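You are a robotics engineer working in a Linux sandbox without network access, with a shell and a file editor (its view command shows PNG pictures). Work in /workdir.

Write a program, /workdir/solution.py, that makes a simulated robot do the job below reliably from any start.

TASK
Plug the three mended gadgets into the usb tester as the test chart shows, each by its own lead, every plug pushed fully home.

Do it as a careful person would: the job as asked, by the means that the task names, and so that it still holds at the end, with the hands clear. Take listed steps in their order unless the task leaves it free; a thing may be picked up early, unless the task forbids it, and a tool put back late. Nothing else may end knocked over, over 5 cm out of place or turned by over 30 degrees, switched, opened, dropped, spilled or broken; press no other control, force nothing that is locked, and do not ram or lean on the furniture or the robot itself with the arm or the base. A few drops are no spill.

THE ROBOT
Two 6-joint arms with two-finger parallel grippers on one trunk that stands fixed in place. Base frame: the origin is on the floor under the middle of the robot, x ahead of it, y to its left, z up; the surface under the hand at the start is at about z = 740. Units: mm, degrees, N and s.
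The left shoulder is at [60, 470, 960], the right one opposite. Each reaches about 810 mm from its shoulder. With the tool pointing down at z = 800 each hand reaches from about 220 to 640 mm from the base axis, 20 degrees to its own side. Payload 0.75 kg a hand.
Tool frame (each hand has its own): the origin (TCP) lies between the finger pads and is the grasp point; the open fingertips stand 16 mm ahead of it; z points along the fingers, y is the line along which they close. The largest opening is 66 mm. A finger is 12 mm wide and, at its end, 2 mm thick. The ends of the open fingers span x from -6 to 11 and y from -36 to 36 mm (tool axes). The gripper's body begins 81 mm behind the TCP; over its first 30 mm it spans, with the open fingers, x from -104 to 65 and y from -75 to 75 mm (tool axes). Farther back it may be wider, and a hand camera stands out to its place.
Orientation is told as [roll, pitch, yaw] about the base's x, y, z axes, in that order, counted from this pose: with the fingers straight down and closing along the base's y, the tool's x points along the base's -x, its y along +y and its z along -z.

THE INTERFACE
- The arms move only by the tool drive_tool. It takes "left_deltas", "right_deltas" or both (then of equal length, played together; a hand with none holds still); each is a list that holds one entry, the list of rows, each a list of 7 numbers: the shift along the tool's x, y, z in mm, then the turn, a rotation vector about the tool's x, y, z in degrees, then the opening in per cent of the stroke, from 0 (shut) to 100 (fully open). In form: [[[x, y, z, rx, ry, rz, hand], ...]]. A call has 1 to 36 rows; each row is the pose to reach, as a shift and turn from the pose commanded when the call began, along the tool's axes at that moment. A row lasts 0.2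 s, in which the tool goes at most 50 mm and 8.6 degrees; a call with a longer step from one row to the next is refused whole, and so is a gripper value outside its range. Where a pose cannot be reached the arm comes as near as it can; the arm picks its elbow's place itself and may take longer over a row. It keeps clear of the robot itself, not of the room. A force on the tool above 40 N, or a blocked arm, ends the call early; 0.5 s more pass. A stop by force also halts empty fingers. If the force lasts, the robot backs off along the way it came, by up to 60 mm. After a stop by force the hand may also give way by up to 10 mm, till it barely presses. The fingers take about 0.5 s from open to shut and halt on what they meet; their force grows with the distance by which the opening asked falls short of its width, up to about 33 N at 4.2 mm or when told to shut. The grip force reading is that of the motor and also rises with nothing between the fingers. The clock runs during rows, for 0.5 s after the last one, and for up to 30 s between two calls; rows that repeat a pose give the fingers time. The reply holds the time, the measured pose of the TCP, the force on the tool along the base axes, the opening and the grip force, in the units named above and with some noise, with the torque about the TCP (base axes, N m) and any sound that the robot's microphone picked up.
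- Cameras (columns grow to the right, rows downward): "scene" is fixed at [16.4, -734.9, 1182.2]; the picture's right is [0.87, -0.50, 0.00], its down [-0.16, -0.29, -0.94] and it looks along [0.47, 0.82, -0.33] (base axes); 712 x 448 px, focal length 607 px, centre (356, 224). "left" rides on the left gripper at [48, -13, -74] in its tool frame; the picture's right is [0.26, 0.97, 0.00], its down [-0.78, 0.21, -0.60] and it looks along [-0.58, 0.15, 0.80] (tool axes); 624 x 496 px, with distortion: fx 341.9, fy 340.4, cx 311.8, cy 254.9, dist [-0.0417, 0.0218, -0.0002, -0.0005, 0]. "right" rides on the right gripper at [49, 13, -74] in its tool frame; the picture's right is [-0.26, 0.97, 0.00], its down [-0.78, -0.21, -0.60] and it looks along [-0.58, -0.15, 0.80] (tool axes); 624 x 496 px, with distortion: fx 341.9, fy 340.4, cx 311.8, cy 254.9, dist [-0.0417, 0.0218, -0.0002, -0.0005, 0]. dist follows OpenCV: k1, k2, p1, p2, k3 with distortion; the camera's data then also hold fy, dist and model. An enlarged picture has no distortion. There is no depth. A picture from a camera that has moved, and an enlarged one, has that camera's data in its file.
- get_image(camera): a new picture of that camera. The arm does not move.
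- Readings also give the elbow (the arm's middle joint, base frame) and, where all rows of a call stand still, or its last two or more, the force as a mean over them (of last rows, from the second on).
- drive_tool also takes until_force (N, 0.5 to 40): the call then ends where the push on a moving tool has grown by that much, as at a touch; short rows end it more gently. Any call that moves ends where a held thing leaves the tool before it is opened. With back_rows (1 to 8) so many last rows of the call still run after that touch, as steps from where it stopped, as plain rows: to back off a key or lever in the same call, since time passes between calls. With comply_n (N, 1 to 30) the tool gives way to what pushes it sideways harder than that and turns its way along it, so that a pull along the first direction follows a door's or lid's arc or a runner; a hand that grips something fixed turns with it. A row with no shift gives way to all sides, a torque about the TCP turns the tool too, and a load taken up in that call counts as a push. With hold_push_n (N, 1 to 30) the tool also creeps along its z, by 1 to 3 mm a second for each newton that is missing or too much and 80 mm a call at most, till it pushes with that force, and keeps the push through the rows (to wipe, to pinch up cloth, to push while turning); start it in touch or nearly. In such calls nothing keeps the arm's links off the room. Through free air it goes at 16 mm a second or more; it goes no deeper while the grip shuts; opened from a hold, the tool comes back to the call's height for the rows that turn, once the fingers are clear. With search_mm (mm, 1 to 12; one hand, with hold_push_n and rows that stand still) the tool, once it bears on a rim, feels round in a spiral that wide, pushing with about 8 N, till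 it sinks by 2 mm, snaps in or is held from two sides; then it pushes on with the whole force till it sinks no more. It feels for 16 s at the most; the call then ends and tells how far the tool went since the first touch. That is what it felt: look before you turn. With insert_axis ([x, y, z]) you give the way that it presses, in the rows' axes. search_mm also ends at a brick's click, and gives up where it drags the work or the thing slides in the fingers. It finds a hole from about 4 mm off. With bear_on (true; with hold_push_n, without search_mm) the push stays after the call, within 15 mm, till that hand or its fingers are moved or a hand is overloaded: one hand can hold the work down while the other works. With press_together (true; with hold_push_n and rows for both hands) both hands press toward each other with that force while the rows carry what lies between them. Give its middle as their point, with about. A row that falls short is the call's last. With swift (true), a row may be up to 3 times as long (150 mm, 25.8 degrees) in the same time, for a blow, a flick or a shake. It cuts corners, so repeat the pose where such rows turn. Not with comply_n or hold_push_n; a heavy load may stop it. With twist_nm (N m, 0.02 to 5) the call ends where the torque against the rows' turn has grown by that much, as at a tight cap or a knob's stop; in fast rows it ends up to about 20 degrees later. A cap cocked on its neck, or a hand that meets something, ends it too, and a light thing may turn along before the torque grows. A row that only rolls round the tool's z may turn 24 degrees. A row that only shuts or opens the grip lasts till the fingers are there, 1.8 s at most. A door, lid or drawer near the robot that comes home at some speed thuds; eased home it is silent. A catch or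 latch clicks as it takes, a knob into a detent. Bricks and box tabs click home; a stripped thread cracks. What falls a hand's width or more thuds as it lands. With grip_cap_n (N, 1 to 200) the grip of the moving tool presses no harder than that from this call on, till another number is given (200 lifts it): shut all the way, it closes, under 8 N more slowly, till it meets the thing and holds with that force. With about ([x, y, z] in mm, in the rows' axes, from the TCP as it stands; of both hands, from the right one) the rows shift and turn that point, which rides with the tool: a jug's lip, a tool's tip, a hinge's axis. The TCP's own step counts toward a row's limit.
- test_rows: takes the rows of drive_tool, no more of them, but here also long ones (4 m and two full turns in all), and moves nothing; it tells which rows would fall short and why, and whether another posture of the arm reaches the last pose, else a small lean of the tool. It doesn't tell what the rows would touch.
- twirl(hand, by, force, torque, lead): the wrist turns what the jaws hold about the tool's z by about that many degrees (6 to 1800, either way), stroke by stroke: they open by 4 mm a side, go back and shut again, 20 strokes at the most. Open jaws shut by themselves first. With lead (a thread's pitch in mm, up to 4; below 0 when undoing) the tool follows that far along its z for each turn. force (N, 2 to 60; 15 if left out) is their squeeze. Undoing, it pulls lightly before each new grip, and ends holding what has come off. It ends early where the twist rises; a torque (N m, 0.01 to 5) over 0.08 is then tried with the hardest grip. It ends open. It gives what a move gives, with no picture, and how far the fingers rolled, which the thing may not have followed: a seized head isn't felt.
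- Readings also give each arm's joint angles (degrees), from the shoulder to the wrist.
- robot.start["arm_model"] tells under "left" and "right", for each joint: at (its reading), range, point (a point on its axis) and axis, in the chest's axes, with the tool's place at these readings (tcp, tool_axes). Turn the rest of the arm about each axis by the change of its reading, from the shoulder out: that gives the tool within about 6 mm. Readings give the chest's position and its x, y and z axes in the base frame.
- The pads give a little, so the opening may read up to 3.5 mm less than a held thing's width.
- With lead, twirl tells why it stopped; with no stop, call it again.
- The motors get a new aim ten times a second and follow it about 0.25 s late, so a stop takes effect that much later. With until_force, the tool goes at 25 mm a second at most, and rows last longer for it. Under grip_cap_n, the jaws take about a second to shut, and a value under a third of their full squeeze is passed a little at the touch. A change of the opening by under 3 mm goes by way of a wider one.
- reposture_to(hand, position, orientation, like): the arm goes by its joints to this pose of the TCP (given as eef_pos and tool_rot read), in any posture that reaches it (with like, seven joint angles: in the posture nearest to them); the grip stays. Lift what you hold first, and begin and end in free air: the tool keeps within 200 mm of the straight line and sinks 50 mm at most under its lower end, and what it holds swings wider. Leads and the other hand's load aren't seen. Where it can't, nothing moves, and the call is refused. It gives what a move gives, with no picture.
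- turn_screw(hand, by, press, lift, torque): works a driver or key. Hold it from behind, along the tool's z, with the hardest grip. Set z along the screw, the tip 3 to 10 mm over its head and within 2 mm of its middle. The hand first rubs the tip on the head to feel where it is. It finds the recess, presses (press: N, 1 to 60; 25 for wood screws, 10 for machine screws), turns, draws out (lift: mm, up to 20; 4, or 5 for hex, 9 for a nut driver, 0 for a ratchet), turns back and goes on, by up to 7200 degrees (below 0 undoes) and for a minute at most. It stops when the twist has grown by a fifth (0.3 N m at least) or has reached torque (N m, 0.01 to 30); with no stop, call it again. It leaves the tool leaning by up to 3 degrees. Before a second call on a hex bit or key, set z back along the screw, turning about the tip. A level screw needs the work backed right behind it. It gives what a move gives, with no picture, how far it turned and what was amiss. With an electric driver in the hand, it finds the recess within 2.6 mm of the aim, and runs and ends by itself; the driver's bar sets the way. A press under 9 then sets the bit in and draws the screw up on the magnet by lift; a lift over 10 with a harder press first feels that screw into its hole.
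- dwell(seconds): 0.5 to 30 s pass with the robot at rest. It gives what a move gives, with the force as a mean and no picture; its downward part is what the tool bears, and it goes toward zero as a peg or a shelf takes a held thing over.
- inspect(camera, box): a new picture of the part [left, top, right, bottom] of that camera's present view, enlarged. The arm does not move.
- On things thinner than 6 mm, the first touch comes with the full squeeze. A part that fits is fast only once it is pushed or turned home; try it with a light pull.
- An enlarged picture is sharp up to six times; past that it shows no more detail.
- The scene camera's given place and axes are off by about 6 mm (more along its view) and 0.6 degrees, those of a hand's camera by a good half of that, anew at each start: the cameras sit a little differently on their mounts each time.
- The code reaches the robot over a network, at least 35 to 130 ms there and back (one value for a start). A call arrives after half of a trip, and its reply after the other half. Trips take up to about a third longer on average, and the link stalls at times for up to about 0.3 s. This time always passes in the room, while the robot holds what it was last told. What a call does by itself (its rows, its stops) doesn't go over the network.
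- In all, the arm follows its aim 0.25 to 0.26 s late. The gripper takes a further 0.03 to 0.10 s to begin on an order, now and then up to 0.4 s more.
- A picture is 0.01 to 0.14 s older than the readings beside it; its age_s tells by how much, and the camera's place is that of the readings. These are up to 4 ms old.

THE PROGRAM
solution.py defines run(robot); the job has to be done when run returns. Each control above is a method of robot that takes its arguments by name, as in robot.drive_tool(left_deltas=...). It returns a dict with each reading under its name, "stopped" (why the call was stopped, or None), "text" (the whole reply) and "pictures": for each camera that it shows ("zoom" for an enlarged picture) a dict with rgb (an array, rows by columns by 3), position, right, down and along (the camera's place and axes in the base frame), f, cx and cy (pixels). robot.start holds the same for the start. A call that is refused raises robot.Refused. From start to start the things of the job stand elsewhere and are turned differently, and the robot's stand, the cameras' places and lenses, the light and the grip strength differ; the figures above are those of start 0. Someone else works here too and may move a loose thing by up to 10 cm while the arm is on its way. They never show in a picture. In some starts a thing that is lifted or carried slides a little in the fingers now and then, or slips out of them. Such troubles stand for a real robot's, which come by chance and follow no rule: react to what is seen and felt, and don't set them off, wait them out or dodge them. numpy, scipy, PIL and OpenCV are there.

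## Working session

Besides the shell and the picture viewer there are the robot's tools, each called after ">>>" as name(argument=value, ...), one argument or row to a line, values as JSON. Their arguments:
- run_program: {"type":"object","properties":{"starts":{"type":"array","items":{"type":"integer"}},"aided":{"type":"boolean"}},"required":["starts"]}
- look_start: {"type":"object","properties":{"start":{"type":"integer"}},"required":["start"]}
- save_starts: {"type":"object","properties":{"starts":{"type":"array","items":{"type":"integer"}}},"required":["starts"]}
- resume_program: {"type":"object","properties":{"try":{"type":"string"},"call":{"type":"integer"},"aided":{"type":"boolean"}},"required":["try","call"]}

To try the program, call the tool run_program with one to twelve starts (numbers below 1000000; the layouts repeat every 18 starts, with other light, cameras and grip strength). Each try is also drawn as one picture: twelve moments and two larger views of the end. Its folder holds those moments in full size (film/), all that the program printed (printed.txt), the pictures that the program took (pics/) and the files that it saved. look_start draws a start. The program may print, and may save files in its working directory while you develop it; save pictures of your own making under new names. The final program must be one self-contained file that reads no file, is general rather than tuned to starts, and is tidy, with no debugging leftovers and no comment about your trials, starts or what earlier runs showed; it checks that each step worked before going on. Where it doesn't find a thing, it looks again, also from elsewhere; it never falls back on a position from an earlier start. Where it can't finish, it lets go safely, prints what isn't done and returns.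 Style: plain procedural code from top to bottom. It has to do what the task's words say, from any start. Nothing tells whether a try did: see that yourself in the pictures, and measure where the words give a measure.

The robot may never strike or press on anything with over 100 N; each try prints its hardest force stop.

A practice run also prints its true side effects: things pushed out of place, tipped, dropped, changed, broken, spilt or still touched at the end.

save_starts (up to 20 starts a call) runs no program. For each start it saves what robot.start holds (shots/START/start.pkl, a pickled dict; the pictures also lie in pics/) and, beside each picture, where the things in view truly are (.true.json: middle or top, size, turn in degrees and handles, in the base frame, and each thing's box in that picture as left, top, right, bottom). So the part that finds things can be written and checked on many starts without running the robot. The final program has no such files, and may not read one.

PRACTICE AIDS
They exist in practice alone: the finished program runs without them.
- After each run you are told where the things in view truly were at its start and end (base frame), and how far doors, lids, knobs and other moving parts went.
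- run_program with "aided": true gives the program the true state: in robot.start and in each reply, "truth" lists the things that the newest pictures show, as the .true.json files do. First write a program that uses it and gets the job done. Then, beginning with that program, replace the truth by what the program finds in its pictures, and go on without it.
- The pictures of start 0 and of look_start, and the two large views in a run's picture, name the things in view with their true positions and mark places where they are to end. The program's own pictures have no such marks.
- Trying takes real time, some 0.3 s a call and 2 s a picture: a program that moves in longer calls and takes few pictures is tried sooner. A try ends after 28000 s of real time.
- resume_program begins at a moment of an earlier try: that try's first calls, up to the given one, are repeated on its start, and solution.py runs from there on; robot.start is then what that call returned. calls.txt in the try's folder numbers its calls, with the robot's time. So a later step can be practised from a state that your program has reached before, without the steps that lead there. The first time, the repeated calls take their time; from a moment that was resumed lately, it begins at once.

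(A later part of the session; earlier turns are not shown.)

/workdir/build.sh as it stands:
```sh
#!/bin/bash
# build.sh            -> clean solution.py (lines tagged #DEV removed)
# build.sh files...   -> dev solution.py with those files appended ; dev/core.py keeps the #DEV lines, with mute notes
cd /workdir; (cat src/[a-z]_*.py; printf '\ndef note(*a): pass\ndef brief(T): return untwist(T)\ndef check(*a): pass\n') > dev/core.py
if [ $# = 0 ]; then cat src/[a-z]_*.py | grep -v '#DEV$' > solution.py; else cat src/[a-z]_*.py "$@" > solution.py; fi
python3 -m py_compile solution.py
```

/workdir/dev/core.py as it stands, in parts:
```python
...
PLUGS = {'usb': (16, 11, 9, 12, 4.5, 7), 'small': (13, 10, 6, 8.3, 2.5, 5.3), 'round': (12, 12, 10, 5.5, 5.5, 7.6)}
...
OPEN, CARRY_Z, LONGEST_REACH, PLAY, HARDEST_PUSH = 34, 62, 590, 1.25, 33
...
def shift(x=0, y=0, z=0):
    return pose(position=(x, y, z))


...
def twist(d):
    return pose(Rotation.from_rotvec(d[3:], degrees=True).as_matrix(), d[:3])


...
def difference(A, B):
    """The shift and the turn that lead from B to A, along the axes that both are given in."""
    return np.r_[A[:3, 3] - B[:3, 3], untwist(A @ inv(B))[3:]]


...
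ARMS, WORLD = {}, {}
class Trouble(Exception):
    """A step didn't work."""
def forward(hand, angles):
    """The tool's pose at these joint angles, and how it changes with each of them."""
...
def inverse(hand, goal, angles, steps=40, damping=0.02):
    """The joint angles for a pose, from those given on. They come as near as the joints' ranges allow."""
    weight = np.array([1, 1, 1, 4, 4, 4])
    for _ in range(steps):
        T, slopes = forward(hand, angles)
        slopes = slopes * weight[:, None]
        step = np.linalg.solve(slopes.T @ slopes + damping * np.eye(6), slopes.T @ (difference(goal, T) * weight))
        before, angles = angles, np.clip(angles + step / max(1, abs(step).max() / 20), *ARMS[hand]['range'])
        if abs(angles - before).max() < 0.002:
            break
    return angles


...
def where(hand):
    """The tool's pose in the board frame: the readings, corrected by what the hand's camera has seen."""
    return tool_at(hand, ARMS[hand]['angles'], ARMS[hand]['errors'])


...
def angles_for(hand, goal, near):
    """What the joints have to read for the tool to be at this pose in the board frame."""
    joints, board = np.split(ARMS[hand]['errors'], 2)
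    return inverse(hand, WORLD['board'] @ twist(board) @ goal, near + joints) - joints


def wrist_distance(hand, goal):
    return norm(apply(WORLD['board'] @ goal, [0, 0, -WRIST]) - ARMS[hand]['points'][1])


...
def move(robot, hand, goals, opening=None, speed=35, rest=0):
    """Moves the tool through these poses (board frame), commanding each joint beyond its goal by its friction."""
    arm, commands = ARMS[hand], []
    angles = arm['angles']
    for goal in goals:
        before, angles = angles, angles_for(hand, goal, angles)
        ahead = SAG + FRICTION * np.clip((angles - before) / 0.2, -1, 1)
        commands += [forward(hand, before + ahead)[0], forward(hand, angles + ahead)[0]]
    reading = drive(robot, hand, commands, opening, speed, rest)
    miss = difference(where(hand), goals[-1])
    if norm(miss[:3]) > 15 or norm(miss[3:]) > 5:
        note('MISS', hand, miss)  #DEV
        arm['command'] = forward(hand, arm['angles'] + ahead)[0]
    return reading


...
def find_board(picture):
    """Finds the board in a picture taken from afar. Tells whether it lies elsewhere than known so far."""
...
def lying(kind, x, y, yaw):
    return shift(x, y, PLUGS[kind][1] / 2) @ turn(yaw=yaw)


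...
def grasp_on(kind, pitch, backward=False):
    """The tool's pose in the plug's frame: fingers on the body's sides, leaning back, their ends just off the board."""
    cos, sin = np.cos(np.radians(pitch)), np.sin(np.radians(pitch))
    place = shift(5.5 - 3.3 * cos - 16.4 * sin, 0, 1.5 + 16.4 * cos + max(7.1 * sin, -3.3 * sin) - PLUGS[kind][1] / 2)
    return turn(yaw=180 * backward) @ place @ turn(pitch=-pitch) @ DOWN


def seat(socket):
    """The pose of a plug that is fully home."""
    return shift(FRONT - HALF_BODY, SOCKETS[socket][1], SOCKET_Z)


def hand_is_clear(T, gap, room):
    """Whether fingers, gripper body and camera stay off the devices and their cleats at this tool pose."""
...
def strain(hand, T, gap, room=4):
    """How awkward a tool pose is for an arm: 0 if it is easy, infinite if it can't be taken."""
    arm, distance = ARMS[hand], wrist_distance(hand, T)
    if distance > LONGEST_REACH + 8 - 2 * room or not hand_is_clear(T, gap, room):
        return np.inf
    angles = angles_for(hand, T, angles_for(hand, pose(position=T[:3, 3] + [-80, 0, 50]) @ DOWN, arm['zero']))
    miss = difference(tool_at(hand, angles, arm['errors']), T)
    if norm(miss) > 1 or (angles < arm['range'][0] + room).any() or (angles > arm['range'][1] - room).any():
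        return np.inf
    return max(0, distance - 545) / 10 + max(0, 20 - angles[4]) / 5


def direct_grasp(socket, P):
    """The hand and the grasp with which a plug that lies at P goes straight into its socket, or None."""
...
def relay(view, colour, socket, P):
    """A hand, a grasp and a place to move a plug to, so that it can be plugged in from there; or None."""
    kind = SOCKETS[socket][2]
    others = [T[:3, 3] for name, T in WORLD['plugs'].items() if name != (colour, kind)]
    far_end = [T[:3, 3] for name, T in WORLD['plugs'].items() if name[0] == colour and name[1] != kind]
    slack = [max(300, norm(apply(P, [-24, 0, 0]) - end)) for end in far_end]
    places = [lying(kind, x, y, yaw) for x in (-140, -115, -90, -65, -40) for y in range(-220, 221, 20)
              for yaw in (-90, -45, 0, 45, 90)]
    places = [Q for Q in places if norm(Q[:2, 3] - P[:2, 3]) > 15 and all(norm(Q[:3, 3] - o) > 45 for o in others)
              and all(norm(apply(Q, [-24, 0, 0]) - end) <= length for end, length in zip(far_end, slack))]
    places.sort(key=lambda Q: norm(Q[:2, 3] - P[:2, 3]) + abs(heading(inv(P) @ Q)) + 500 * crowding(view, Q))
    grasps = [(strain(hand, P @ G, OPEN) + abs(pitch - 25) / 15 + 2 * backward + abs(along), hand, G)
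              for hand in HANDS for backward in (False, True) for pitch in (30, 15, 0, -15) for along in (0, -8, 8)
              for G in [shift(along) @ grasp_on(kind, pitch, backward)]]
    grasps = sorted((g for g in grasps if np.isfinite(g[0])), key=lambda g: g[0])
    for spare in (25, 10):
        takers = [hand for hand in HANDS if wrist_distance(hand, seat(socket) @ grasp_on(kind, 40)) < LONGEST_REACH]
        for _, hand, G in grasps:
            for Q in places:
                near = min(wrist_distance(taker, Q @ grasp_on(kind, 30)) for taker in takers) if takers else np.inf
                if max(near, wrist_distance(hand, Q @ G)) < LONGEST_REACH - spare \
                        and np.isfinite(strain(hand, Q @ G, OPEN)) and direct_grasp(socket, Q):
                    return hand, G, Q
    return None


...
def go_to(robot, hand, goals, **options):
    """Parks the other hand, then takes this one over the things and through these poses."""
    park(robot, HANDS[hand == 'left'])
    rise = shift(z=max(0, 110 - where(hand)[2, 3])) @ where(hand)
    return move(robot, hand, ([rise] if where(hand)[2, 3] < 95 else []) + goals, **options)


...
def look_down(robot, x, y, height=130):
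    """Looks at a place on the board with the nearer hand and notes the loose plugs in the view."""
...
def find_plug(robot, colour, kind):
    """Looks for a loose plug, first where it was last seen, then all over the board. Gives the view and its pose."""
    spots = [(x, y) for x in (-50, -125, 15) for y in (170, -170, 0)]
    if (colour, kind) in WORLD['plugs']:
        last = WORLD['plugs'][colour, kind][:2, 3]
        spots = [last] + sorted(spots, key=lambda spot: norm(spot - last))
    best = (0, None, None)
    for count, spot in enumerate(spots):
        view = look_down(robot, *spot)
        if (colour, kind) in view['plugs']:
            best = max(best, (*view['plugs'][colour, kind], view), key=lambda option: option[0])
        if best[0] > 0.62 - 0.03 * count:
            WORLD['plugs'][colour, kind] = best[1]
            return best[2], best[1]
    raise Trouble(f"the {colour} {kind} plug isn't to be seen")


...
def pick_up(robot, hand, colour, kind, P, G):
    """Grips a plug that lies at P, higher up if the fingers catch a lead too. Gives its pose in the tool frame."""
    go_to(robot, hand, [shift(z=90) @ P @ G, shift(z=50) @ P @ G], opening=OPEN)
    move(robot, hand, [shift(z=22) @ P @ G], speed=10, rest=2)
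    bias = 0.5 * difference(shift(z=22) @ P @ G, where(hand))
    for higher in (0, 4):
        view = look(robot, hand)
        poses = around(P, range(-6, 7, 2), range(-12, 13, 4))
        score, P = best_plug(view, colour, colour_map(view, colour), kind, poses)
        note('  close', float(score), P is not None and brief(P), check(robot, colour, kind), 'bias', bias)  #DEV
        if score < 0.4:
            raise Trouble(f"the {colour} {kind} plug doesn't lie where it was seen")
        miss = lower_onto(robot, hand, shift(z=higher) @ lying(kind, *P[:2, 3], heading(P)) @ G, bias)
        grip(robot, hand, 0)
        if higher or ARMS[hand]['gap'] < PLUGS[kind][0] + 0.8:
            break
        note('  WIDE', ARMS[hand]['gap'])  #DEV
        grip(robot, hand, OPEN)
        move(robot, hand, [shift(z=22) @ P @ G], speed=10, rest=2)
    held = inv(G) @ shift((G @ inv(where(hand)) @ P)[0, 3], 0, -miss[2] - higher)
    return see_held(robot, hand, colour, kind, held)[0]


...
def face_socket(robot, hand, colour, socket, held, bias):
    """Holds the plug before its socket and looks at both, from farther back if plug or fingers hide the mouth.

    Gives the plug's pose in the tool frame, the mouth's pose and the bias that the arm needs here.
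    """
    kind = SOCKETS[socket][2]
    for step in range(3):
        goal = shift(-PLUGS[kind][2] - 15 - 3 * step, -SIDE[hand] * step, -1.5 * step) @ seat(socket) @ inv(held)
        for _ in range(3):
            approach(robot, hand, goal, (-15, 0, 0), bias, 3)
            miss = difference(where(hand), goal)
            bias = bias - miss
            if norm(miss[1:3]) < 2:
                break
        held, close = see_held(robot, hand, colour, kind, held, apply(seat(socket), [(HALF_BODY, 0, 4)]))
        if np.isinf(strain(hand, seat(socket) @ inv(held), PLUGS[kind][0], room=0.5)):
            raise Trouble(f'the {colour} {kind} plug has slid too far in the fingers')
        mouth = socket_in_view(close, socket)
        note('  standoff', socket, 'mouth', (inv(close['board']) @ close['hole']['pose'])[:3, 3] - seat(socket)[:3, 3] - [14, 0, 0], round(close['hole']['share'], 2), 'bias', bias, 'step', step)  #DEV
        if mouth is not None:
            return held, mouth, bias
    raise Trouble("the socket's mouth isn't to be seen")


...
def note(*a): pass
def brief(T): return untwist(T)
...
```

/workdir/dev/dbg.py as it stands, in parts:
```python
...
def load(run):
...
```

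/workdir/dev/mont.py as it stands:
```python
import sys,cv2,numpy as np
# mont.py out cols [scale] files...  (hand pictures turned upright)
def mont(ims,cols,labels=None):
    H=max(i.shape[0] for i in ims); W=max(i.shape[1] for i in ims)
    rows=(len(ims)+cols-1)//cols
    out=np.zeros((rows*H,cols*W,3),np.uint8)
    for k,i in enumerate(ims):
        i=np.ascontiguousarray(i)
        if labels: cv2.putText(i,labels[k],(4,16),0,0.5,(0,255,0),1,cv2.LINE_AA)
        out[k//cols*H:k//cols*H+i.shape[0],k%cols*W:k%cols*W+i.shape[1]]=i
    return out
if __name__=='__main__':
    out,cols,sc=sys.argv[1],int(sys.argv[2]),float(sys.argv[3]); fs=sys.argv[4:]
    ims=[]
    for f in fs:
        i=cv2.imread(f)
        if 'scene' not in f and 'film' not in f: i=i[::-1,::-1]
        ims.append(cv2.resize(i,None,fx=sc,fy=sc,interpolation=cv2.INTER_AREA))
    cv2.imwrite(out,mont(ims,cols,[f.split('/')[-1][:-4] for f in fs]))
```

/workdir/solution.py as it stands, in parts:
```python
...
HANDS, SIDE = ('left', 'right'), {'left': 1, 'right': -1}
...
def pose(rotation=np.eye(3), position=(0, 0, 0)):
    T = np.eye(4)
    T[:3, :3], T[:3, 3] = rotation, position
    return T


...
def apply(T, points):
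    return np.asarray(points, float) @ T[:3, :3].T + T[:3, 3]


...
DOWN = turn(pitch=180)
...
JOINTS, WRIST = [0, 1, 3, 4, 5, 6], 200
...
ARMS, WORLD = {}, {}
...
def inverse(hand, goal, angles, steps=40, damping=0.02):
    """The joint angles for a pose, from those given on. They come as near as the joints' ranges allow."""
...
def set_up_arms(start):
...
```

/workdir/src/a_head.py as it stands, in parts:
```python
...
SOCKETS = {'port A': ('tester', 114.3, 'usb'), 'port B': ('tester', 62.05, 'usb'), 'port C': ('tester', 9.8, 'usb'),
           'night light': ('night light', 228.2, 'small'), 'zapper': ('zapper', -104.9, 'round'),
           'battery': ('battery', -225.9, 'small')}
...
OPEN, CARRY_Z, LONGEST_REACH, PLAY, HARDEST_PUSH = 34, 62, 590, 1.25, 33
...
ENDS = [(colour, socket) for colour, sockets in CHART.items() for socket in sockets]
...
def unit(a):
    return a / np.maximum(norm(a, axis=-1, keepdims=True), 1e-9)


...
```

```bash
cd /workdir && P=runs/015_start108/pics; Q=runs/015_start105/pics; python3 dev/mont.py v/m108.png 5 0.5 $P/064_left.png $P/070_zoom.png $P/073_left.png $P/080_left.png $P/089_zoom.png $P/096_left.png $P/097_zoom.png $P/105_left.png $P/115_zoom.png $P/122_zoom.png $P/130_left.png $P/140_zoom.png $P/148_zoom.png $Q/103_zoom.png $Q/109_zoom.png $Q/114_right.png $Q/132_right.png $Q/133_zoom.png $Q/141_right.png $Q/154_zoom.png; cat > dev/y2.py <<'E'
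import sys, json, pickle, glob, numpy as np
sys.path.insert(0,'/workdir')
import solution as S
from solution import *
np.set_printoptions(precision=1,suppress=True,linewidth=160)
run=sys.argv[1]; n0,n1=int(sys.argv[2]),int(sys.argv[3])
start=pickle.load(open('/workdir/shots/%d/start.pkl'%(int(run.split('start')[1])%18),'rb'))
S.set_up_arms(start)
for f in sorted(glob.glob(f'/workdir/runs/{run}/pics/*.json')):
    n=f.split('/')[-1][:-5]; k,h=n.split('_')
    if h not in HANDS or not n0<=int(k)<=n1: continue
    j=json.load(open(f))
    T=pose(Rotation.from_matrix(np.c_[j['right'],j['down'],j['along']]).as_matrix(), j['position'])@inv(ARMS[h]['given mount'])
    a=inverse(h,T,ARMS[h]['zero'],200)
    print(n,T[:3,3],Rotation.from_matrix((T@inv(DOWN))[:3,:3]).as_euler('xyz',degrees=True),a, round(norm(apply(T,[0,0,-WRIST])-ARMS[h]['points'][1])))
E
python3 dev/y2.py 015_start108 60 150; python3 dev/y2.py 015_start105 93 161
```

```text
060_left [453.4 154.4 880.8] [-1.5  3.   2.2] [37.5 35.5 71.9  3.2 74.  38.9] 523
064_left [453.1 158.6 789.5] [  3.5 -14.3  92.9] [ 41.4  50.6  63.4  -7.8  78.6 137.1] 544
069_left [452.2 158.7 771.2] [  2.5 -14.4  93.1] [ 41.8  51.8  64.9  -8.6  75.5 138.1] 541
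073_left [422.  112.  795.5] [ 0.8 -9.6 49.2] [ 48.4  43.9  74.4 -10.4  64.1 102.3] 516
080_left [424.1 109.2 890.5] [-2.   2.1  2.5] [43.6 35.7 69.6  3.  74.9 45.3] 529
083_left [421.3 111.1 790.5] [  2.5 -33.1  48.8] [ 56.4  51.5  66.9 -31.9  76.4 117.7] 536
088_left [420.8 111.9 768.9] [  2.  -33.7  48.5] [ 56.7  53.5  67.8 -33.1  73.8 119.5] 534
092_left [485.2  23.  794.7] [  0.4 -31.7   2.3] [ 54.7  54.8  58.7 -33.5  53.4  74.3] 554
096_left [506.   19.9 796.5] [ -0.8 -32.    2.8] [ 53.1  57.5  53.  -32.   54.1  71.2] 566
103_left [490.9  20.  838.9] [ -0.5 -37.5   3.9] [ 55.9  50.9  59.6 -39.4  55.   78.6] 553
105_left [421.7 110.2 881.9] [-1.3  3.1  2.7] [43.6 36.6 69.8  3.3 75.  45.5] 528
109_left [446.   18.3 788.8] [  0.1 -32.6   3.8] [ 58.7  51.8  66.4 -37.3  52.   83.5] 537
114_left [447.1  21.1 767.1] [ -0.5 -32.8   3.4] [ 58.4  53.4  67.9 -39.1  48.6  85.5] 533
117_left [488.1  20.3 792.5] [ -0.3 -33.4   3. ] [ 55.   55.4  58.6 -35.8  52.4  76.8] 555
121_left [508.4  19.9 794.2] [ -1.  -33.9   3.1] [ 53.3  57.6  54.  -34.8  52.7  73.8] 564
128_left [489.7  22.5 835.6] [ -0.3 -37.6   3.4] [ 55.8  50.6  61.  -40.   54.2  79.1] 549
130_left [409.1  57.4 884.3] [-1.3  3.1  2.1] [48.6 43.1 57.3  3.3 80.5 50.1] 557
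135_right [443.7   3.1 790.8] [ -2.3 -40.5   3.1] [ 61.8  53.5  66.  -48.2  50.3  88.1] 538
139_right [447.1  11.4 770.9] [ -1.  -40.7   3. ] [ 61.8  56.9  63.5 -49.1  48.5  89.3] 544
143_right [489.1   9.  792.1] [ -2.2 -40.5   3. ] [ 58.1  59.7  53.  -44.1  52.6  79. ] 566
147_right [507.2  12.2 796.1] [ -1.8 -40.6   2.9] [ 56.7  62.4  46.8 -42.2  53.9  74.9] 577
150_right [522.1  11.2 796.7] [ -1.6 -40.9   3. ] [ 55.4  64.4  42.8 -41.2  54.3  72.2] 583
093_right [ 351.7 -273.1  883.4] [ 1.1  1.9 -3.5] [ 32.9   8.7 114.6   2.4  57.6  35. ] 376
097_right [ 351.4 -267.2  792.5] [ -1.3 -29.7 -93.9] [ 44.9  33.3 101.6 -19.2  70.1 149.7] 427
102_right [ 349.4 -267.3  772.7] [ -0.7 -29.1 -93.7] [ 45.2  35.4 102.7 -19.8  66.5 150.9] 423
105_right [ 436.6 -283.1  800.7] [  1.1 -28.5  -4.5] [ 34.2  21.  122.9 -53.7  20.5  86.8] 340
108_right [ 454.6 -281.   799.8] [  1.1 -28.1  -4.5] [ 32.7  23.1 118.9 -48.6  21.1  80.2] 357
112_right [ 473.6 -276.8  806.6] [  1.9 -11.2  -4.2] [ 26.9  27.7 103.   -6.5  39.   35.5] 422
114_right [ 474.1 -280.3  808.2] [  1.9 -11.7  -4.6] [ 26.6  27.2 103.6  -7.   38.5  36.1] 419
132_right [ 457.6 -281.3  808.1] [  1.6 -11.8  -4.9] [ 27.7  25.1 107.4  -8.2  36.9  38.5] 404
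139_right [ 436.3 -285.1  842.4] [  1.3 -28.5  -5.2] [ 34.   14.4 122.1 -41.1  25.6  73.5] 343
141_right [ 353.1 -266.6  888.5] [ 1.8  1.4 -3.9] [ 33.5   8.5 113.7   2.7  57.9  35.9] 379
144_right [ 380.5 -285.3  792.9] [  1.3 -29.4  -9.7] [ 41.4  17.8 132.4 -67.7  23.3 112.7] 297
148_right [ 381.1 -285.2  772.1] [  0.9 -29.5  -9.4] [ 41.6  22.  132.1 -76.2  22.5 121.9] 299
151_right [ 437.4 -281.4  798.6] [  0.9 -30.9  -4.1] [ 35.1  21.6 123.9 -64.   20.3  97.4] 336
153_right [ 456.5 -281.6  798.3] [  1.  -31.2  -4.5] [ 33.4  23.5 120.4 -61.4  20.2  93.2] 351
157_right [ 472.8 -282.5  798.9] [  0.6 -31.3  -4.5] [ 32.1  25.  117.2 -57.8  20.8  88.3] 365
159_right [ 471.9 -285.1  795.9] [  0.5 -31.1  -4.4] [ 31.8  25.2 117.5 -58.4  20.4  88.7] 363
161_right [ 472.7 -284.7  799.4] [  0.6 -31.8  -4.5] [ 31.9  24.8 117.8 -60.1  20.6  90.4] 362
```

View /workdir/v/m108.png

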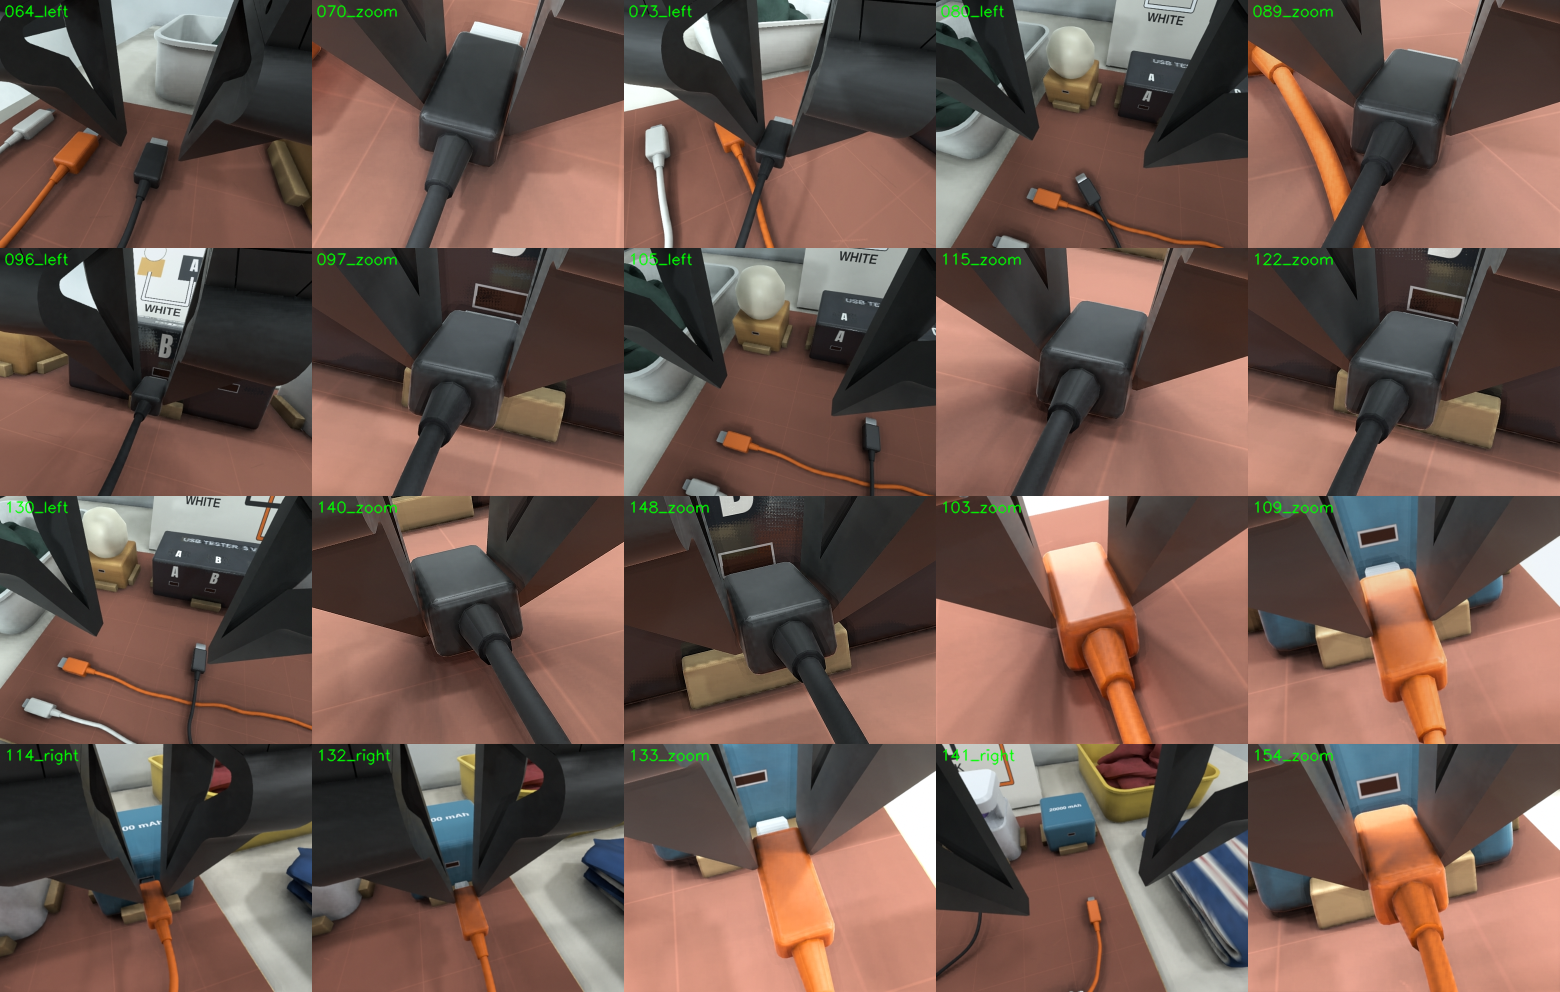

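```bash
cd /workdir && cp -r src src_v3 && python3 - <<'E'
import re
def sub(path, old, new):
    s=open(path).read()
    assert s.count(old)==1, (path, old, s.count(old))
    open(path,'w').write(s.replace(old,new))

sub('src/c_arms.py', """        before, angles = angles, np.clip(angles + step / max(1, abs(step).max() / 20), *ARMS[hand]['range'])
""", """        turned = (angles + step / max(1, abs(step).max() / 20) + 180) % 360 - 180
        before, angles = angles, np.clip(turned, *ARMS[hand]['range'])
""")

sub('src/c_arms.py', '''    """Moves the tool through these poses (board frame), commanding each joint beyond its goal by its friction."""
''', '''    """Moves the tool through these poses (board frame), commanding each joint beyond its goal by its friction.

    A wide turn goes in parts, so that the wrist takes the way round that its range allows.
    """
''')
sub('src/c_arms.py', """        commands += [forward(hand, before + ahead)[0], forward(hand, angles + ahead)[0]]
""", """        first, last = (forward(hand, end + ahead)[0][:3, 3] for end in (before, angles))
        for part in np.linspace(0, 1, 2 + int(abs(angles - before)[5] // 140)):
            rotation = forward(hand, before + part * (angles - before) + ahead)[0][:3, :3]
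            commands.append(pose(rotation, first + part * (last - first)))
""")
sub('src/c_arms.py', """def wrist_distance(hand, goal):
""", '''def posture(hand, goal):
    """The same for a pose that the arm comes to from above."""
    above = pose(position=goal[:3, 3] + [-80, 0, 50]) @ DOWN
    return angles_for(hand, goal, angles_for(hand, above, ARMS[hand]['zero']))


def wrist_distance(hand, goal):
''')
sub('src/e_plan.py', """    angles = angles_for(hand, T, angles_for(hand, pose(position=T[:3, 3] + [-80, 0, 50]) @ DOWN, arm['zero']))
""", """    angles = posture(hand, T)
""")
sub('src/e_plan.py', """                        and np.isfinite(strain(hand, Q @ G, OPEN)) and direct_grasp(socket, Q):
""", """                        and np.isfinite(strain(hand, Q @ G, OPEN)) and direct_grasp(socket, Q) \\
                        and abs(posture(hand, Q @ G) - posture(hand, P @ G))[5] < 200:
""")
sub('src/f_job.py', """        view = look_down(robot, *spot)
        if (colour, kind) in view['plugs']:
""", """        view = look_down(robot, *spot)
        place = view['plugs'][colour, kind][1][:2, 3] if (colour, kind) in view['plugs'] else spot
        if norm(np.subtract(place, spot)) > 40:
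            view = look_down(robot, *place)
        if (colour, kind) in view['plugs']:
""")
sub('src/f_job.py', """    bias = 0.5 * difference(shift(z=22) @ P @ G, where(hand))
""", """    bias = 0.5 * difference(shift(z=22) @ P @ G, where(hand))
    if norm(bias[:3]) > 10 or norm(bias[3:]) > 5:
        raise Trouble(f"the {hand} hand doesn't get over the {colour} {kind} plug")
""")
sub('src/f_job.py', """        if np.isinf(strain(hand, seat(socket) @ inv(held), PLUGS[kind][0], room=0.5)):
            raise Trouble(f'the {colour} {kind} plug has slid too far in the fingers')
""", """        note('  reach', wrist_distance(hand, seat(socket) @ inv(held)), hand_is_clear(seat(socket) @ inv(held), PLUGS[kind][0], 0.5), posture(hand, seat(socket) @ inv(held)), brief(inv(held) @ DOWN), ARMS[hand]['errors'])  #DEV
        if np.isinf(strain(hand, seat(socket) @ inv(held), PLUGS[kind][0], room=0.5)):
            raise Trouble(f"the {colour} {kind} plug can't go home as it sits in the fingers")
""")
E
./build.sh dev/hook.py
cat > dev/y3.py <<'E'
import sys, pickle, numpy as np
sys.path.insert(0,'/workdir/dev')
import core as S
from core import *
np.set_printoptions(precision=1,suppress=True,linewidth=160)
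start=pickle.load(open('/workdir/shots/2/start.pkl','rb'))
S.set_up_arms(start); S.find_board(start['pictures']['scene']); print(brief(WORLD['board']))
WORLD.update(plugs={}, tried=set(), done=set(), snapped=False, latched=0)
# a plain stand-in for the arm: follows the rows by continuous joint motion and stops at the joints' limits
def follow(hand, goal, angles):
    w=np.array([1,1,1,4,4,4])
    for _ in range(10):
        T,J=forward(hand,angles); J=J*w[:,None]
        angles=np.clip(angles+np.linalg.solve(J.T@J+0.02*np.eye(6),J.T@(difference(goal,T)*w)),*ARMS[hand]['range'])
    return angles
LOW=[]
class R:
    def drive_tool(s,**kw):
        (k,rows),=kw.items(); hand=k.split('_')[0]; base=s.cmd[hand]
        for r in rows[0]:
            s.cmd[hand]=base@twist(np.array(r[:6])); s.a[hand]=follow(hand,s.cmd[hand],s.a[hand])
            LOW.append(norm(difference(forward(hand,s.a[hand])[0],s.cmd[hand])))
        out={'stopped':None}
        for h in HANDS:
            T=forward(h,s.a[h])[0]
            out[h+'_eef_pos']=T[:3,3]; out[h+'_tool_rot']=Rotation.from_matrix((T@inv(DOWN))[:3,:3]).as_euler('xyz',degrees=True)
            out[h+'_joint angles']=np.insert(s.a[h],2,0); out[h+'_finger_gap']=66
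        return out
r=R(); r.a={h:ARMS[h]['angles'].copy() for h in HANDS}; r.cmd={h:ARMS[h]['command'] for h in HANDS}
rng=np.random.default_rng(1); bad=0; n=0; wide=0
for k in range(1500):
    hand=HANDS[k%2]
    P=lying('usb',rng.uniform(-160,0),rng.uniform(-260,260),rng.uniform(-180,180))
    G=grasp_on('usb',rng.choice([40,30,15,0,-15]),rng.random()<.3)
    if np.isinf(strain(hand,P@G,OPEN)): continue
    n+=1; LOW.clear(); a0=r.a[hand].copy()
    move(r,hand,[shift(z=130-where(hand)[2,3])@where(hand),shift(x=0,z=130-where(hand)[2,3])@pose(position=where(hand)[:3,3])@DOWN]) if rng.random()<.7 else None
    move(r,hand,[shift(z=90)@P@G,shift(z=50)@P@G]); move(r,hand,[P@G])
    m=difference(where(hand),P@G); wide+=abs(r.a[hand]-a0)[5]>180
    if norm(m)>15 or max(LOW)>3: bad+=1; print(k,hand,brief(P@G@DOWN),m,a0,r.a[hand],round(max(LOW),1))
print(n,wide,bad)
E
python3 dev/y3.py | tail -30
```

```text
1434 left [ -78.5  139.7   19.2  -16.5   -8.3 -125.6] [-261.5  379.    58.     2.1  -14.6  -51.5] [-175. -104.  178.  175. -105. -175.] [-175. -104.  178.  175. -105. -175.] 9933.1
1437 right [ -28.    14.    19.2  -14.9   -9.7 -113. ] [-154.2 -419.3  379.2   78.7 -123.3  -26.4] [ 175. -104.  178. -175.  126. -175.] [ 175. -104.  178. -175.  126. -175.] 18914.9
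1439 right [-90.9 110.6  17.9   0.   -0.   75.1] [ -91.4 -515.8  380.5 -111.1  -83.4   54.4] [ 175. -104.  178. -175.  126. -175.] [ 175. -104.  178. -175.  126. -175.] 19042.8
1441 right [ -55.6 -116.8   18.2   19.9    4.9 -151.3] [-126.6 -288.5  380.2   25.7 -110.5  -17.7] [ 175. -104.  178. -175.  126. -175.] [ 175. -104.  178. -175.  126. -175.] 19043.7
1442 left [-144.8  222.1   18.6  -11.9  -38.8  -32.7] [-195.3  296.6   58.5   46.4  -19.9 -136.2] [-175. -104.  178.  175. -105. -175.] [-175. -104.  178.  175. -105. -175.] 9422.7
1443 right [-23.3  72.5  17.9   0.   -0.  144.2] [-158.9 -477.7  380.5  -41.  -122.4   19.9] [ 175. -104.  178. -175.  126. -175.] [ 175. -104.  178. -175.  126. -175.] 19749.1
1445 right [ -59.6 -116.8   19.2  -11.6  -11.9  -88.4] [-122.6 -288.4  379.2  105.8 -105.8  -35.5] [ 175. -104.  178. -175.  126. -175.] [ 175. -104.  178. -175.  126. -175.] 19750.3
1446 left [-148.3  247.3   19.2   19.    -5.9  144.3] [-191.7  271.4   58.    -8.5  -11.7   36.2] [-175. -104.  178.  175. -105. -175.] [-175. -104.  178.  175. -105. -175.] 8814.0
1449 right [-75.7  63.2  17.9  -0.   -0.  -71.4] [-106.5 -468.4  380.5  112.3  -82.5  -55.2] [ 175. -104.  178. -175.  126. -175.] [ 175. -104.  178. -175.  126. -175.] 19326.7
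1450 left [-43.   31.8  19.2   0.1 -15.    1. ] [-297.   486.8   58.    21.2   -6.9 -178. ] [-175. -104.  178.  175. -105. -175.] [-175. -104.  178.  175. -105. -175.] 9770.0
1451 right [-156.9 -100.7   17.9    0.    -0.   110. ] [ -25.4 -304.5  380.5  -77.3 -107.8   37.8] [ 175. -104.  178. -175.  126. -175.] [ 175. -104.  178. -175.  126. -175.] 18542.8
1452 left [-124.3  231.    19.2  -16.3   -8.6 -123.5] [-215.7  287.7   58.     2.4  -14.6  -53.7] [-175. -104.  178.  175. -105. -175.] [-175. -104.  178.  175. -105. -175.] 9769.8
1455 right [-45.5 -49.3  17.9  -0.   -0.  -90.1] [-136.8 -356.   380.5   94.8  -97.   -46.7] [ 175. -104.  178. -175.  126. -175.] [ 175. -104.  178. -175.  126. -175.] 18570.7
1457 right [ -58.  -196.    19.2    1.9  -14.9   14.4] [-124.3 -209.2  379.2 -165.7  -19.4   55.9] [ 175. -104.  178. -175.  126. -175.] [ 175. -104.  178. -175.  126. -175.] 17953.0
1459 right [ -22.9 -224.3   19.2    2.4  -14.9   18.3] [-159.3 -180.9  379.2 -163.8  -25.    55.3] [ 175. -104.  178. -175.  126. -175.] [ 175. -104.  178. -175.  126. -175.] 17945.4
1463 right [-77.6 -16.6  17.9  -0.   -0.  -41.7] [-104.6 -388.6  380.5  136.7  -53.8  -67.2] [ 175. -104.  178. -175.  126. -175.] [ 175. -104.  178. -175.  126. -175.] 17951.0
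1466 left [-109.    46.8   17.9    0.    -0.   166.4] [-231.   471.9   59.2   -4.5    2.    14.7] [-175. -104.  178.  175. -105. -175.] [-175. -104.  178.  175. -105. -175.] 9852.7
1469 right [-78.9  40.8  18.2  -0.3  15.    2.4] [-103.3 -446.1  380.2 -148.9   -1.4   99.1] [ 175. -104.  178. -175.  126. -175.] [ 175. -104.  178. -175.  126. -175.] 18266.8
1471 right [ -12.5 -143.2   18.6   -0.7  -40.    -2. ] [-169.7 -262.1  379.7  178.    -4.6  -19.1] [ 175. -104.  178. -175.  126. -175.] [ 175. -104.  178. -175.  126. -175.] 18265.1
1480 left [-82.4 113.8  18.2 -11.2  12.1  85.4] [-257.7  404.8   58.9    9.8   16.6   93.8] [-175. -104.  178.  175. -105. -175.] [-175. -104.  178.  175. -105. -175.] 10028.3
1481 right [-112.7 -143.2   17.9    0.    -0.   103.9] [ -69.6 -262.1  380.5  -83.4 -104.3   40.8] [ 175. -104.  178. -175.  126. -175.] [ 175. -104.  178. -175.  126. -175.] 18429.4
1482 left [-122.4  250.5   19.3   12.1  -28.3   45.1] [-217.6  268.2   57.9  -35.6   -9.2  132.7] [-175. -104.  178.  175. -105. -175.] [-175. -104.  178.  175. -105. -175.] 9930.5
1483 right [-116.   -49.6   18.6    5.1  -39.8   14. ] [ -66.2 -355.6  379.7 -176.9  -21.2   19.1] [ 175. -104.  178. -175.  126. -175.] [ 175. -104.  178. -175.  126. -175.] 18826.7
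1485 right [ -70.4 -172.5   18.6    5.4  -39.8   14.9] [-111.9 -232.7  379.7 -176.6  -22.6   19.1] [ 175. -104.  178. -175.  126. -175.] [ 175. -104.  178. -175.  126. -175.] 19331.9
1490 left [-48.9 108.8  18.6  -2.3 -40.   -6.3] [-291.1  409.9   58.5   56.2   -9.3 -161.5] [-175. -104.  178.  175. -105. -175.] [-175. -104.  178.  175. -105. -175.] 9924.1
1493 right [-162.2   -8.4   18.6   18.3  -37.1   50.3] [ -20.1 -396.9  379.7 -157.   -75.9   17.3] [ 175. -104.  178. -175.  126. -175.] [ 175. -104.  178. -175.  126. -175.] 19331.9
1496 left [-130.4  251.4   19.2   -8.3  -13.4  -63. ] [-209.6  267.2   58.    10.8  -13.  -114.2] [-175. -104.  178.  175. -105. -175.] [-175. -104.  178.  175. -105. -175.] 9824.5
1497 right [ -13.2 -196.6   19.3    8.2  -29.3   30.4] [-169.  -208.6  379.1 -165.7  -44.6   32.8] [ 175. -104.  178. -175.  126. -175.] [ 175. -104.  178. -175.  126. -175.] 18717.8
1498 left [-106.7   73.5   18.2   14.8    9.8 -112.3] [-233.3  445.1   58.9  -13.9   11.7  -66. ] [-175. -104.  178.  175. -105. -175.] [-175. -104.  178.  175. -105. -175.] 9823.1
724 173 594
```

```bash
cd /workdir && sed -i "s/if norm(m)>15 or max(LOW)>3: bad+=1; print(k,hand,brief(P@G@DOWN),m,a0,r.a\[hand\],round(max(LOW),1))/if norm(m)>15 or max(LOW)>3:\n        bad+=1; print(k,hand,brief(P@G@DOWN),m,a0,r.a[hand],posture(hand,P@G),round(max(LOW),1)); r.a[hand]=ARMS[hand]['angles']=ARMS[hand]['zero'].copy(); r.cmd[hand]=ARMS[hand]['command']=forward(hand,r.a[hand])[0]/" dev/y3.py && python3 dev/y3.py | tail -30
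```

```text
[415.  -64.8 752.    0.    0.    0.3]
131 right [ -49.9 -159.6   19.3   12.4  -28.3   46.3] [ 0.2 -0.2 -1.6 -0.2  0.1  0. ] [  39.1   25.6  134.8 -174.6   20.3  175. ] [ 35.6  22.2 132.9 -53.7  -7.3  42.8] [ 35.6  21.9 133.1 -53.9  -7.4  43.1] 6.4
163 right [-114.  -197.5   18.2  -11.1   12.2   84.1] [-2.6 -4.1 -7.3 -1.1  1.1 -0.3] [   9.3   34.4  112.7 -136.2  -59.3   35.5] [ 46.2  26.7 118.7 167.6 -48.7 150.7] [ 46.3  25.2 118.9 -12.5  48.4 -29.3] 162.0
257 right [-103.6  -82.3   18.6   31.2  -31.4   85.8] [ 0.6  0.  -1.6 -0.1 -0.  -0. ] [ 67.4  57.2  63.1 -24.4  92.2 146.4] [ 37.6  28.4 127.3 -85.5 -30.6  39.7] [  37.6   28.1  127.5   94.3   30.7 -140. ] 25.1
454 left [-75.5 213.9  18.6   5.6 -39.7  15.4] [-470.7  326.6   18.4   25.9    4.   161.3] [  58.8   35.3  110.2  152.6    6.2 -156.4] [-175.   70.  178. -175.  126. -175.] [ 66.5  35.  110.7 -60.2  47.3 130.5] 1135.4
525 right [ -23.4 -128.3   19.3   18.6  -26.    69.4] [-2.1  1.   2.7  0.2 -0.6  0.5] [  66.6   59.4   50.8  -15.    63.9 -113.4] [  31.5   27.   120.8   67.9   20.3 -103.2] [  31.2   27.6  120.2   66.8   20.5 -101.7] 229.0
583 right [ -66.  -185.2   17.9    0.    -0.   139.8] [-485.  -219.7   19.2   20.6   55.7   36.9] [  25.6   28.5  109.6 -175.   -41.5 -122.7] [-175.   70.  178. -175.  126. -175.] [  37.1   24.9  117.4   -0.1   37.7 -103. ] 1089.3
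760 left [-133.9  198.    19.2   -2.8  -14.8  -21.4] [-20.9 -30.8  15.3  -7.7  13.9  19.4] [  49.1   52.7   72.6 -133.3  -62.1   67.2] [  60.4   25.4  112.5 -175.   -31.9 -124. ] [ 61.7  25.6 117.7 -21.8  26.8  59.1] 97.0
1348 left [-69.7 238.1  18.6 -17.2 -37.5 -47.1] [ 0.9 -1.6  0.4 -0.6  0.4  0.6] [63.  45.5 78.1 -1.  41.7  3. ] [  45.1   25.4  134.8  172.5   20.4 -175. ] [ 45.1  25.3 135.1  -7.  -20.3   3.6] 3.6
1409 right [-109.3 -183.7   19.2   16.3   -8.5  124.1] [-21.5 -29.3  -0.7   0.7   1.3 -12.3] [  55.1   32.3  117.2  172.1    9.7 -174.2] [  29.5   17.6  134.7 -146.9  -30.8   67.5] [  32.9   21.8  125.4   25.9   36.2 -113.9] 117.1
1421 right [-106.4  -11.1   18.6   39.   -26.1  107.2] [ 0.5  0.4 -1.6  0.  -0.  -0. ] [ 65.1  31.7 119.2 -46.3  56.2 146.9] [  42.7   37.1  106.6 -114.7  -41.6   56.9] [  42.7   36.8  106.7   65.1   41.7 -122.8] 23.7
724 214 10
```

```bash
cd /workdir && cat > dev/y4.py <<'E'
import sys, pickle, numpy as np, importlib
sys.path.insert(0,'/workdir/dev')
exec(open('/workdir/dev/y3.py').read().split('r=R();')[0].replace("shots/2/","shots/%s/"%sys.argv[1]))
S.crowding=lambda view,P:0
r=R()
def reset():
    r.a={h:ARMS[h]['zero'].copy() for h in HANDS}; r.cmd={h:forward(h,r.a[h])[0] for h in HANDS}
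    for h in HANDS: ARMS[h].update(angles=r.a[h].copy(),command=r.cmd[h])
def down(hand,x,y):
    goal=shift(x,y,130)@DOWN
    hand=min(HANDS,key=lambda h:wrist_distance(h,goal))
    while wrist_distance(hand, goal) > 560:
        toward = apply(inv(WORLD['board']), ARMS[hand]['points'][1]) - goal[:3, 3]
        goal = shift(*10 * unit(toward[:2])) @ goal
    go_to(r,hand,[goal]); return hand,goal
rng=np.random.default_rng(int(sys.argv[1])); bad=n=none=0; reset(); MIN5=[]
def step(tag,hand,goal):
    m=difference(where(hand),goal); w=max(LOW); LOW.clear(); LOW.append(0); MIN5.append(r.a[hand][4])
    if norm(m)>12 or w>12: raise Trouble(f'{tag} {hand} miss {m} worst {w:.0f} at {r.a[hand]} want {posture(hand,goal)}')
for k in range(int(sys.argv[2])):
    colour,socket=ENDS[k%6]; kind=SOCKETS[socket][2]
    P=lying(kind,rng.uniform(-160,10),np.clip(SOCKETS[socket][1]+rng.normal()*150,-260,260),rng.uniform(-180,180))
    try:
        LOW.clear(); LOW.append(0)
        for _ in range(3):
            step('look',*down(None,*P[:2,3]))
            d=direct_grasp(socket,P)
            if d: hand,G=d; Q=seat(socket)@shift(-20)
            else:
                plan=relay(None,colour,socket,P)
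                if not plan: none+=1; print('no plan',socket,brief(P)); break
                hand,G,Q=plan
            n+=1
            go_to(r,hand,[shift(z=90)@P@G,shift(z=50)@P@G]); move(r,hand,[P@G]); step('grasp',hand,P@G)
            goals=[Q@shift(-20) if d else shift(z=25)@Q]
            over=[shift(min(0,-30-T[0,3]),0,CARRY_Z-T[2,3])@T for T in (P@shift(-8),goals[0])]
            move(r,hand,[T@G for T in over+goals],speed=20); move(r,hand,[Q@G]); step('carry',hand,Q@G)
            move(r,hand,[where(hand)@shift(z=-12),shift(-10,0,45)@where(hand)])
            P=Q
            if d: break
    except Trouble as t:
        bad+=1; print(k,socket,brief(P),brief(G@DOWN)[3:],t); reset()
print('grasps',n,'bad',bad,'no plan',none,'j5 low',np.sort(MIN5)[:8])
E
nproc; for s in 2 0 15 7; do (OMP_NUM_THREADS=1 timeout 550 python3 dev/y4.py $s 300 > v/y4_$s.txt 2>&1 &) ; done; sleep 240; tail -n 12 v/y4_*.txt | cut -c1-260
```

```text
2
==> v/y4_0.txt <==

==> v/y4_15.txt <==

==> v/y4_2.txt <==

==> v/y4_7.txt <==
```

```bash
cd /workdir && sleep 300; tail -n 12 v/y4_*.txt | cut -c1-260; pgrep -fa y4.py
```

```text
==> v/y4_0.txt <==

==> v/y4_15.txt <==

==> v/y4_2.txt <==

==> v/y4_7.txt <==
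4879 timeout 550 python3 dev/y4.py 2 300
4881 timeout 550 python3 dev/y4.py 0 300
4883 timeout 550 python3 dev/y4.py 15 300
4886 timeout 550 python3 dev/y4.py 7 300
```

```bash
cd /workdir && pkill -f y4.py; sed -i "s/^    try:$/    t0=__import__('time').time()\n    try:/; s/^print('grasps'/    t0=__import__('time').time()-t0\n    if t0>5: print('slow',k,socket,brief(P),round(t0))\n    if k%50==49: print('...',k,n,bad)\nprint('grasps'/" dev/y4.py && for s in 2 0; do (OMP_NUM_THREADS=1 timeout 400 python3 -u dev/y4.py $s 200 > v/y4_$s.txt 2>&1 &) ; done; sleep 300; tail -n 22 v/y4_2.txt v/y4_0.txt | cut -c1-260
```

```text
==> v/y4_2.txt <==
[415.  -64.8 752.    0.    0.    0.3]
slow 3 port C [21.   9.8 33.5  0.   0.   0. ] 11
30 zapper [ -84.2  109.4    6.    -0.    -0.  -162.4] [  0. -30.   0.] look left miss [ 2.  -1.1 12.2 -1.2 -0.6  0. ] worst 0 at [57.4 33.2 73.2  0.2 72.3 57.6] want [57.6 34.5 73.3  0.  72.2 57.9]
36 zapper [ -29.   175.8    6.    -0.    -0.  -113.5] [  0. -30.   0.] look left miss [ 2.2 -0.9 11.8 -1.1 -0.8  0. ] worst 0 at [47.7 29.3 80.   0.2 69.4 47.9] want [47.9 30.6 80.1  0.  69.3 48.1]
slow 39 port C [21.   9.8 33.5  0.   0.   0. ] 11
... 49 58 2
slow 65 port A [ 21.  114.3  33.5   0.    0.    0. ] 7
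66 zapper [-118.6  112.     6.     0.     0.   -52.2] [  0. -30.   0.] look left miss [-1.1 -3.  11.8 -1.3 -0.5 -0.4] worst 0 at [61.1 29.4 79.9  0.2 69.4 60.9] want [60.9 30.7 80.   0.  69.3 61.1]
slow 83 port A [ 21.  114.3  33.5   0.    0.    0. ] 16
slow 89 port A [ 21.  114.3  33.5   0.    0.    0. ] 8
slow 93 port C [21.   9.8 33.5  0.   0.   0. ] 8
94 night light [-86.9  24.8   5.    0.    0.   75.4] [  0. -30.   0.] look right miss [-1.   3.  12.3  1.2 -0.6  0.4] worst 0 at [58.2 33.5 72.6  0.2 72.5 57.4] want [58.  34.8 72.8  0.  72.4 57.7]
slow 95 port A [ 21.  114.3  33.5   0.    0.    0. ] 26
99 port C [-95.5  50.4   5.5   0.    0.   82.2] [  0. -30.   0.] look right miss [13.7 -6.6  2.2 -2.7 -4.1  1.6] worst 35 at [  60.5   38.9   65.2  175.   -76.2 -120.2] want [60.3 38.5 66.1  0.  75.4 60. ]
... 99 122 5
106 night light [-101.7   35.6    5.    -0.    -0.   -92.4] [  0. -30.   0.] look right miss [-1.1  3.  12.3  1.3 -0.5  0.4] worst 0 at [60.3 33.9 72.   0.2 72.8 59.5] want [60.1 35.2 72.2  0.  72.7 59.7]
slow 117 port C [21.   9.8 33.5  0.   0.   0. ] 9
slow 119 port A [ 21.  114.3  33.5   0.    0.    0. ] 50
130 night light [-118.3  260.     5.     0.     0.   -36.2] [  0. -40.   0.] look left miss [-0.  -1.2 -1.2  0.1 -0.1 -0. ] worst 35 at [ 49.7  10.3 112.8  -0.1  56.9  50. ] want [ 49.5  10.  113.    0.   57.   49.7]
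slow 141 port C [21.   9.8 33.5  0.   0.   0. ] 6

==> v/y4_0.txt <==
slow 19 port B [21.  62.  33.5  0.   0.   0. ] 57
no plan battery [  1.3 -85.6   5.    0.    0.   92.8]
31 port B [-13.2  -2.9   5.5   0.    0.  164.6] [  0. -30.   0.] look right miss [ -1.   -0.3 -13.5  -0.8   1.    0.1] worst 0 at [45.5 44.9 57.2  0.2 79.3 44. ] want [45.5 43.3 57.5  0.  79.3 44.2]
37 port B [-155.2  -25.2    5.5   -0.    -0.  -174.2] [  0. -30.   0.] look right miss [-0.7  3.1 11.7  1.2 -0.6  0.4] worst 0 at [55.6 29.1 80.3  0.2 69.3 53.9] want [55.4 30.4 80.4  0.  69.2 54.1]
49 port B [-90.   80.    5.5   0.    0.   45. ] [ 46.6  -0.  173.9] look left miss [ 0.2 -2.3 13.1 -1.  -1.   0. ] worst 0 at [52.4 41.3 58.5 -0.2 78.8 53.6] want [52.2 42.6 58.7  0.  78.7 53.4]
... 49 59 5
59 port A [-65.  140.    5.5   0.    0.   45. ] [ 46.6  -0.  173.9] look left miss [ 0.5 -2.2 12.6 -0.9 -1.1  0. ] worst 0 at [46.2 36.6 67.1 -0.2 75.  47.5] want [46.  37.9 67.2  0.  74.9 47.2]
slow 73 port B [21.  62.  33.5  0.   0.   0. ] 18
78 zapper [-126.5   75.8    6.     0.     0.    -4. ] [  0. -30.   0.] look left miss [-1.1 -3.  12.9 -1.2 -0.6 -0.4] worst 0 at [55.8 39.5 61.8  0.2 77.3 56.5] want [55.6 40.8 62.   0.  77.2 56.8]
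slow 79 port B [21.  62.  33.5  0.   0.   0. ] 5
slow 85 port B [21.  62.  33.5  0.   0.   0. ] 13
... 99 126 7
100 night light [-153.2   39.1    5.     0.     0.    24.8] [  0. -40.   0.] look right miss [-1.1  3.  13.   1.2 -0.5  0.4] worst 0 at [59.4 40.6 59.9  0.2 78.2 57.7] want [59.2 41.9 60.1  0.  78.1 57.9]
117 port C [-41.6   6.8   5.5   0.    0.   77.7] [  0. -30.   0.] look right miss [ -1.4  -0.2 -13.   -0.6   1.3   0.2] worst 0 at [48.  44.  58.6  0.6 78.7 46.5] want [48.1 42.5 58.9  0.  78.6 46.9]
118 night light [-40.   0.   5.   0.   0. -90.] [ 0. 15.  0.] look right miss [ 0.5  2.2 13.   0.8 -1.1  0.5] worst 0 at [47.7 40.3 60.5 -0.2 78.  46. ] want [47.5 41.6 60.6  0.  77.9 46.3]
no plan battery [   8.4 -171.5    5.     0.     0.   119. ]
slow 135 port C [21.   9.8 33.5  0.   0.   0. ] 6
136 night light [-38.2  26.9   5.    0.    0.   26.8] [  0. -40.   0.] look right miss [ 2.2  0.6 13.   1.1 -0.8  0. ] worst 0 at [49.  40.5 60.   0.2 78.1 47.7] want [49.2 41.8 60.2  0.  78.  47.9]
slow 139 port B [21.  62.  33.5  0.   0.   0. ] 27
slow 145 port B [21.  62.  33.5  0.   0.   0. ] 9
... 149 187 11
152 battery [ -10.9 -180.7    5.    -0.    -0.  -162.6] [ 0. -0.  0.] grasp right miss [ -4.1  -2.3 -14.1  -0.6   1.2  -0. ] worst 0 at [  30.2   43.1   84.5   -0.    53.7 -168.4] want [  30.2   41.4   84.5   -0.    54.1 -168.4]
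```

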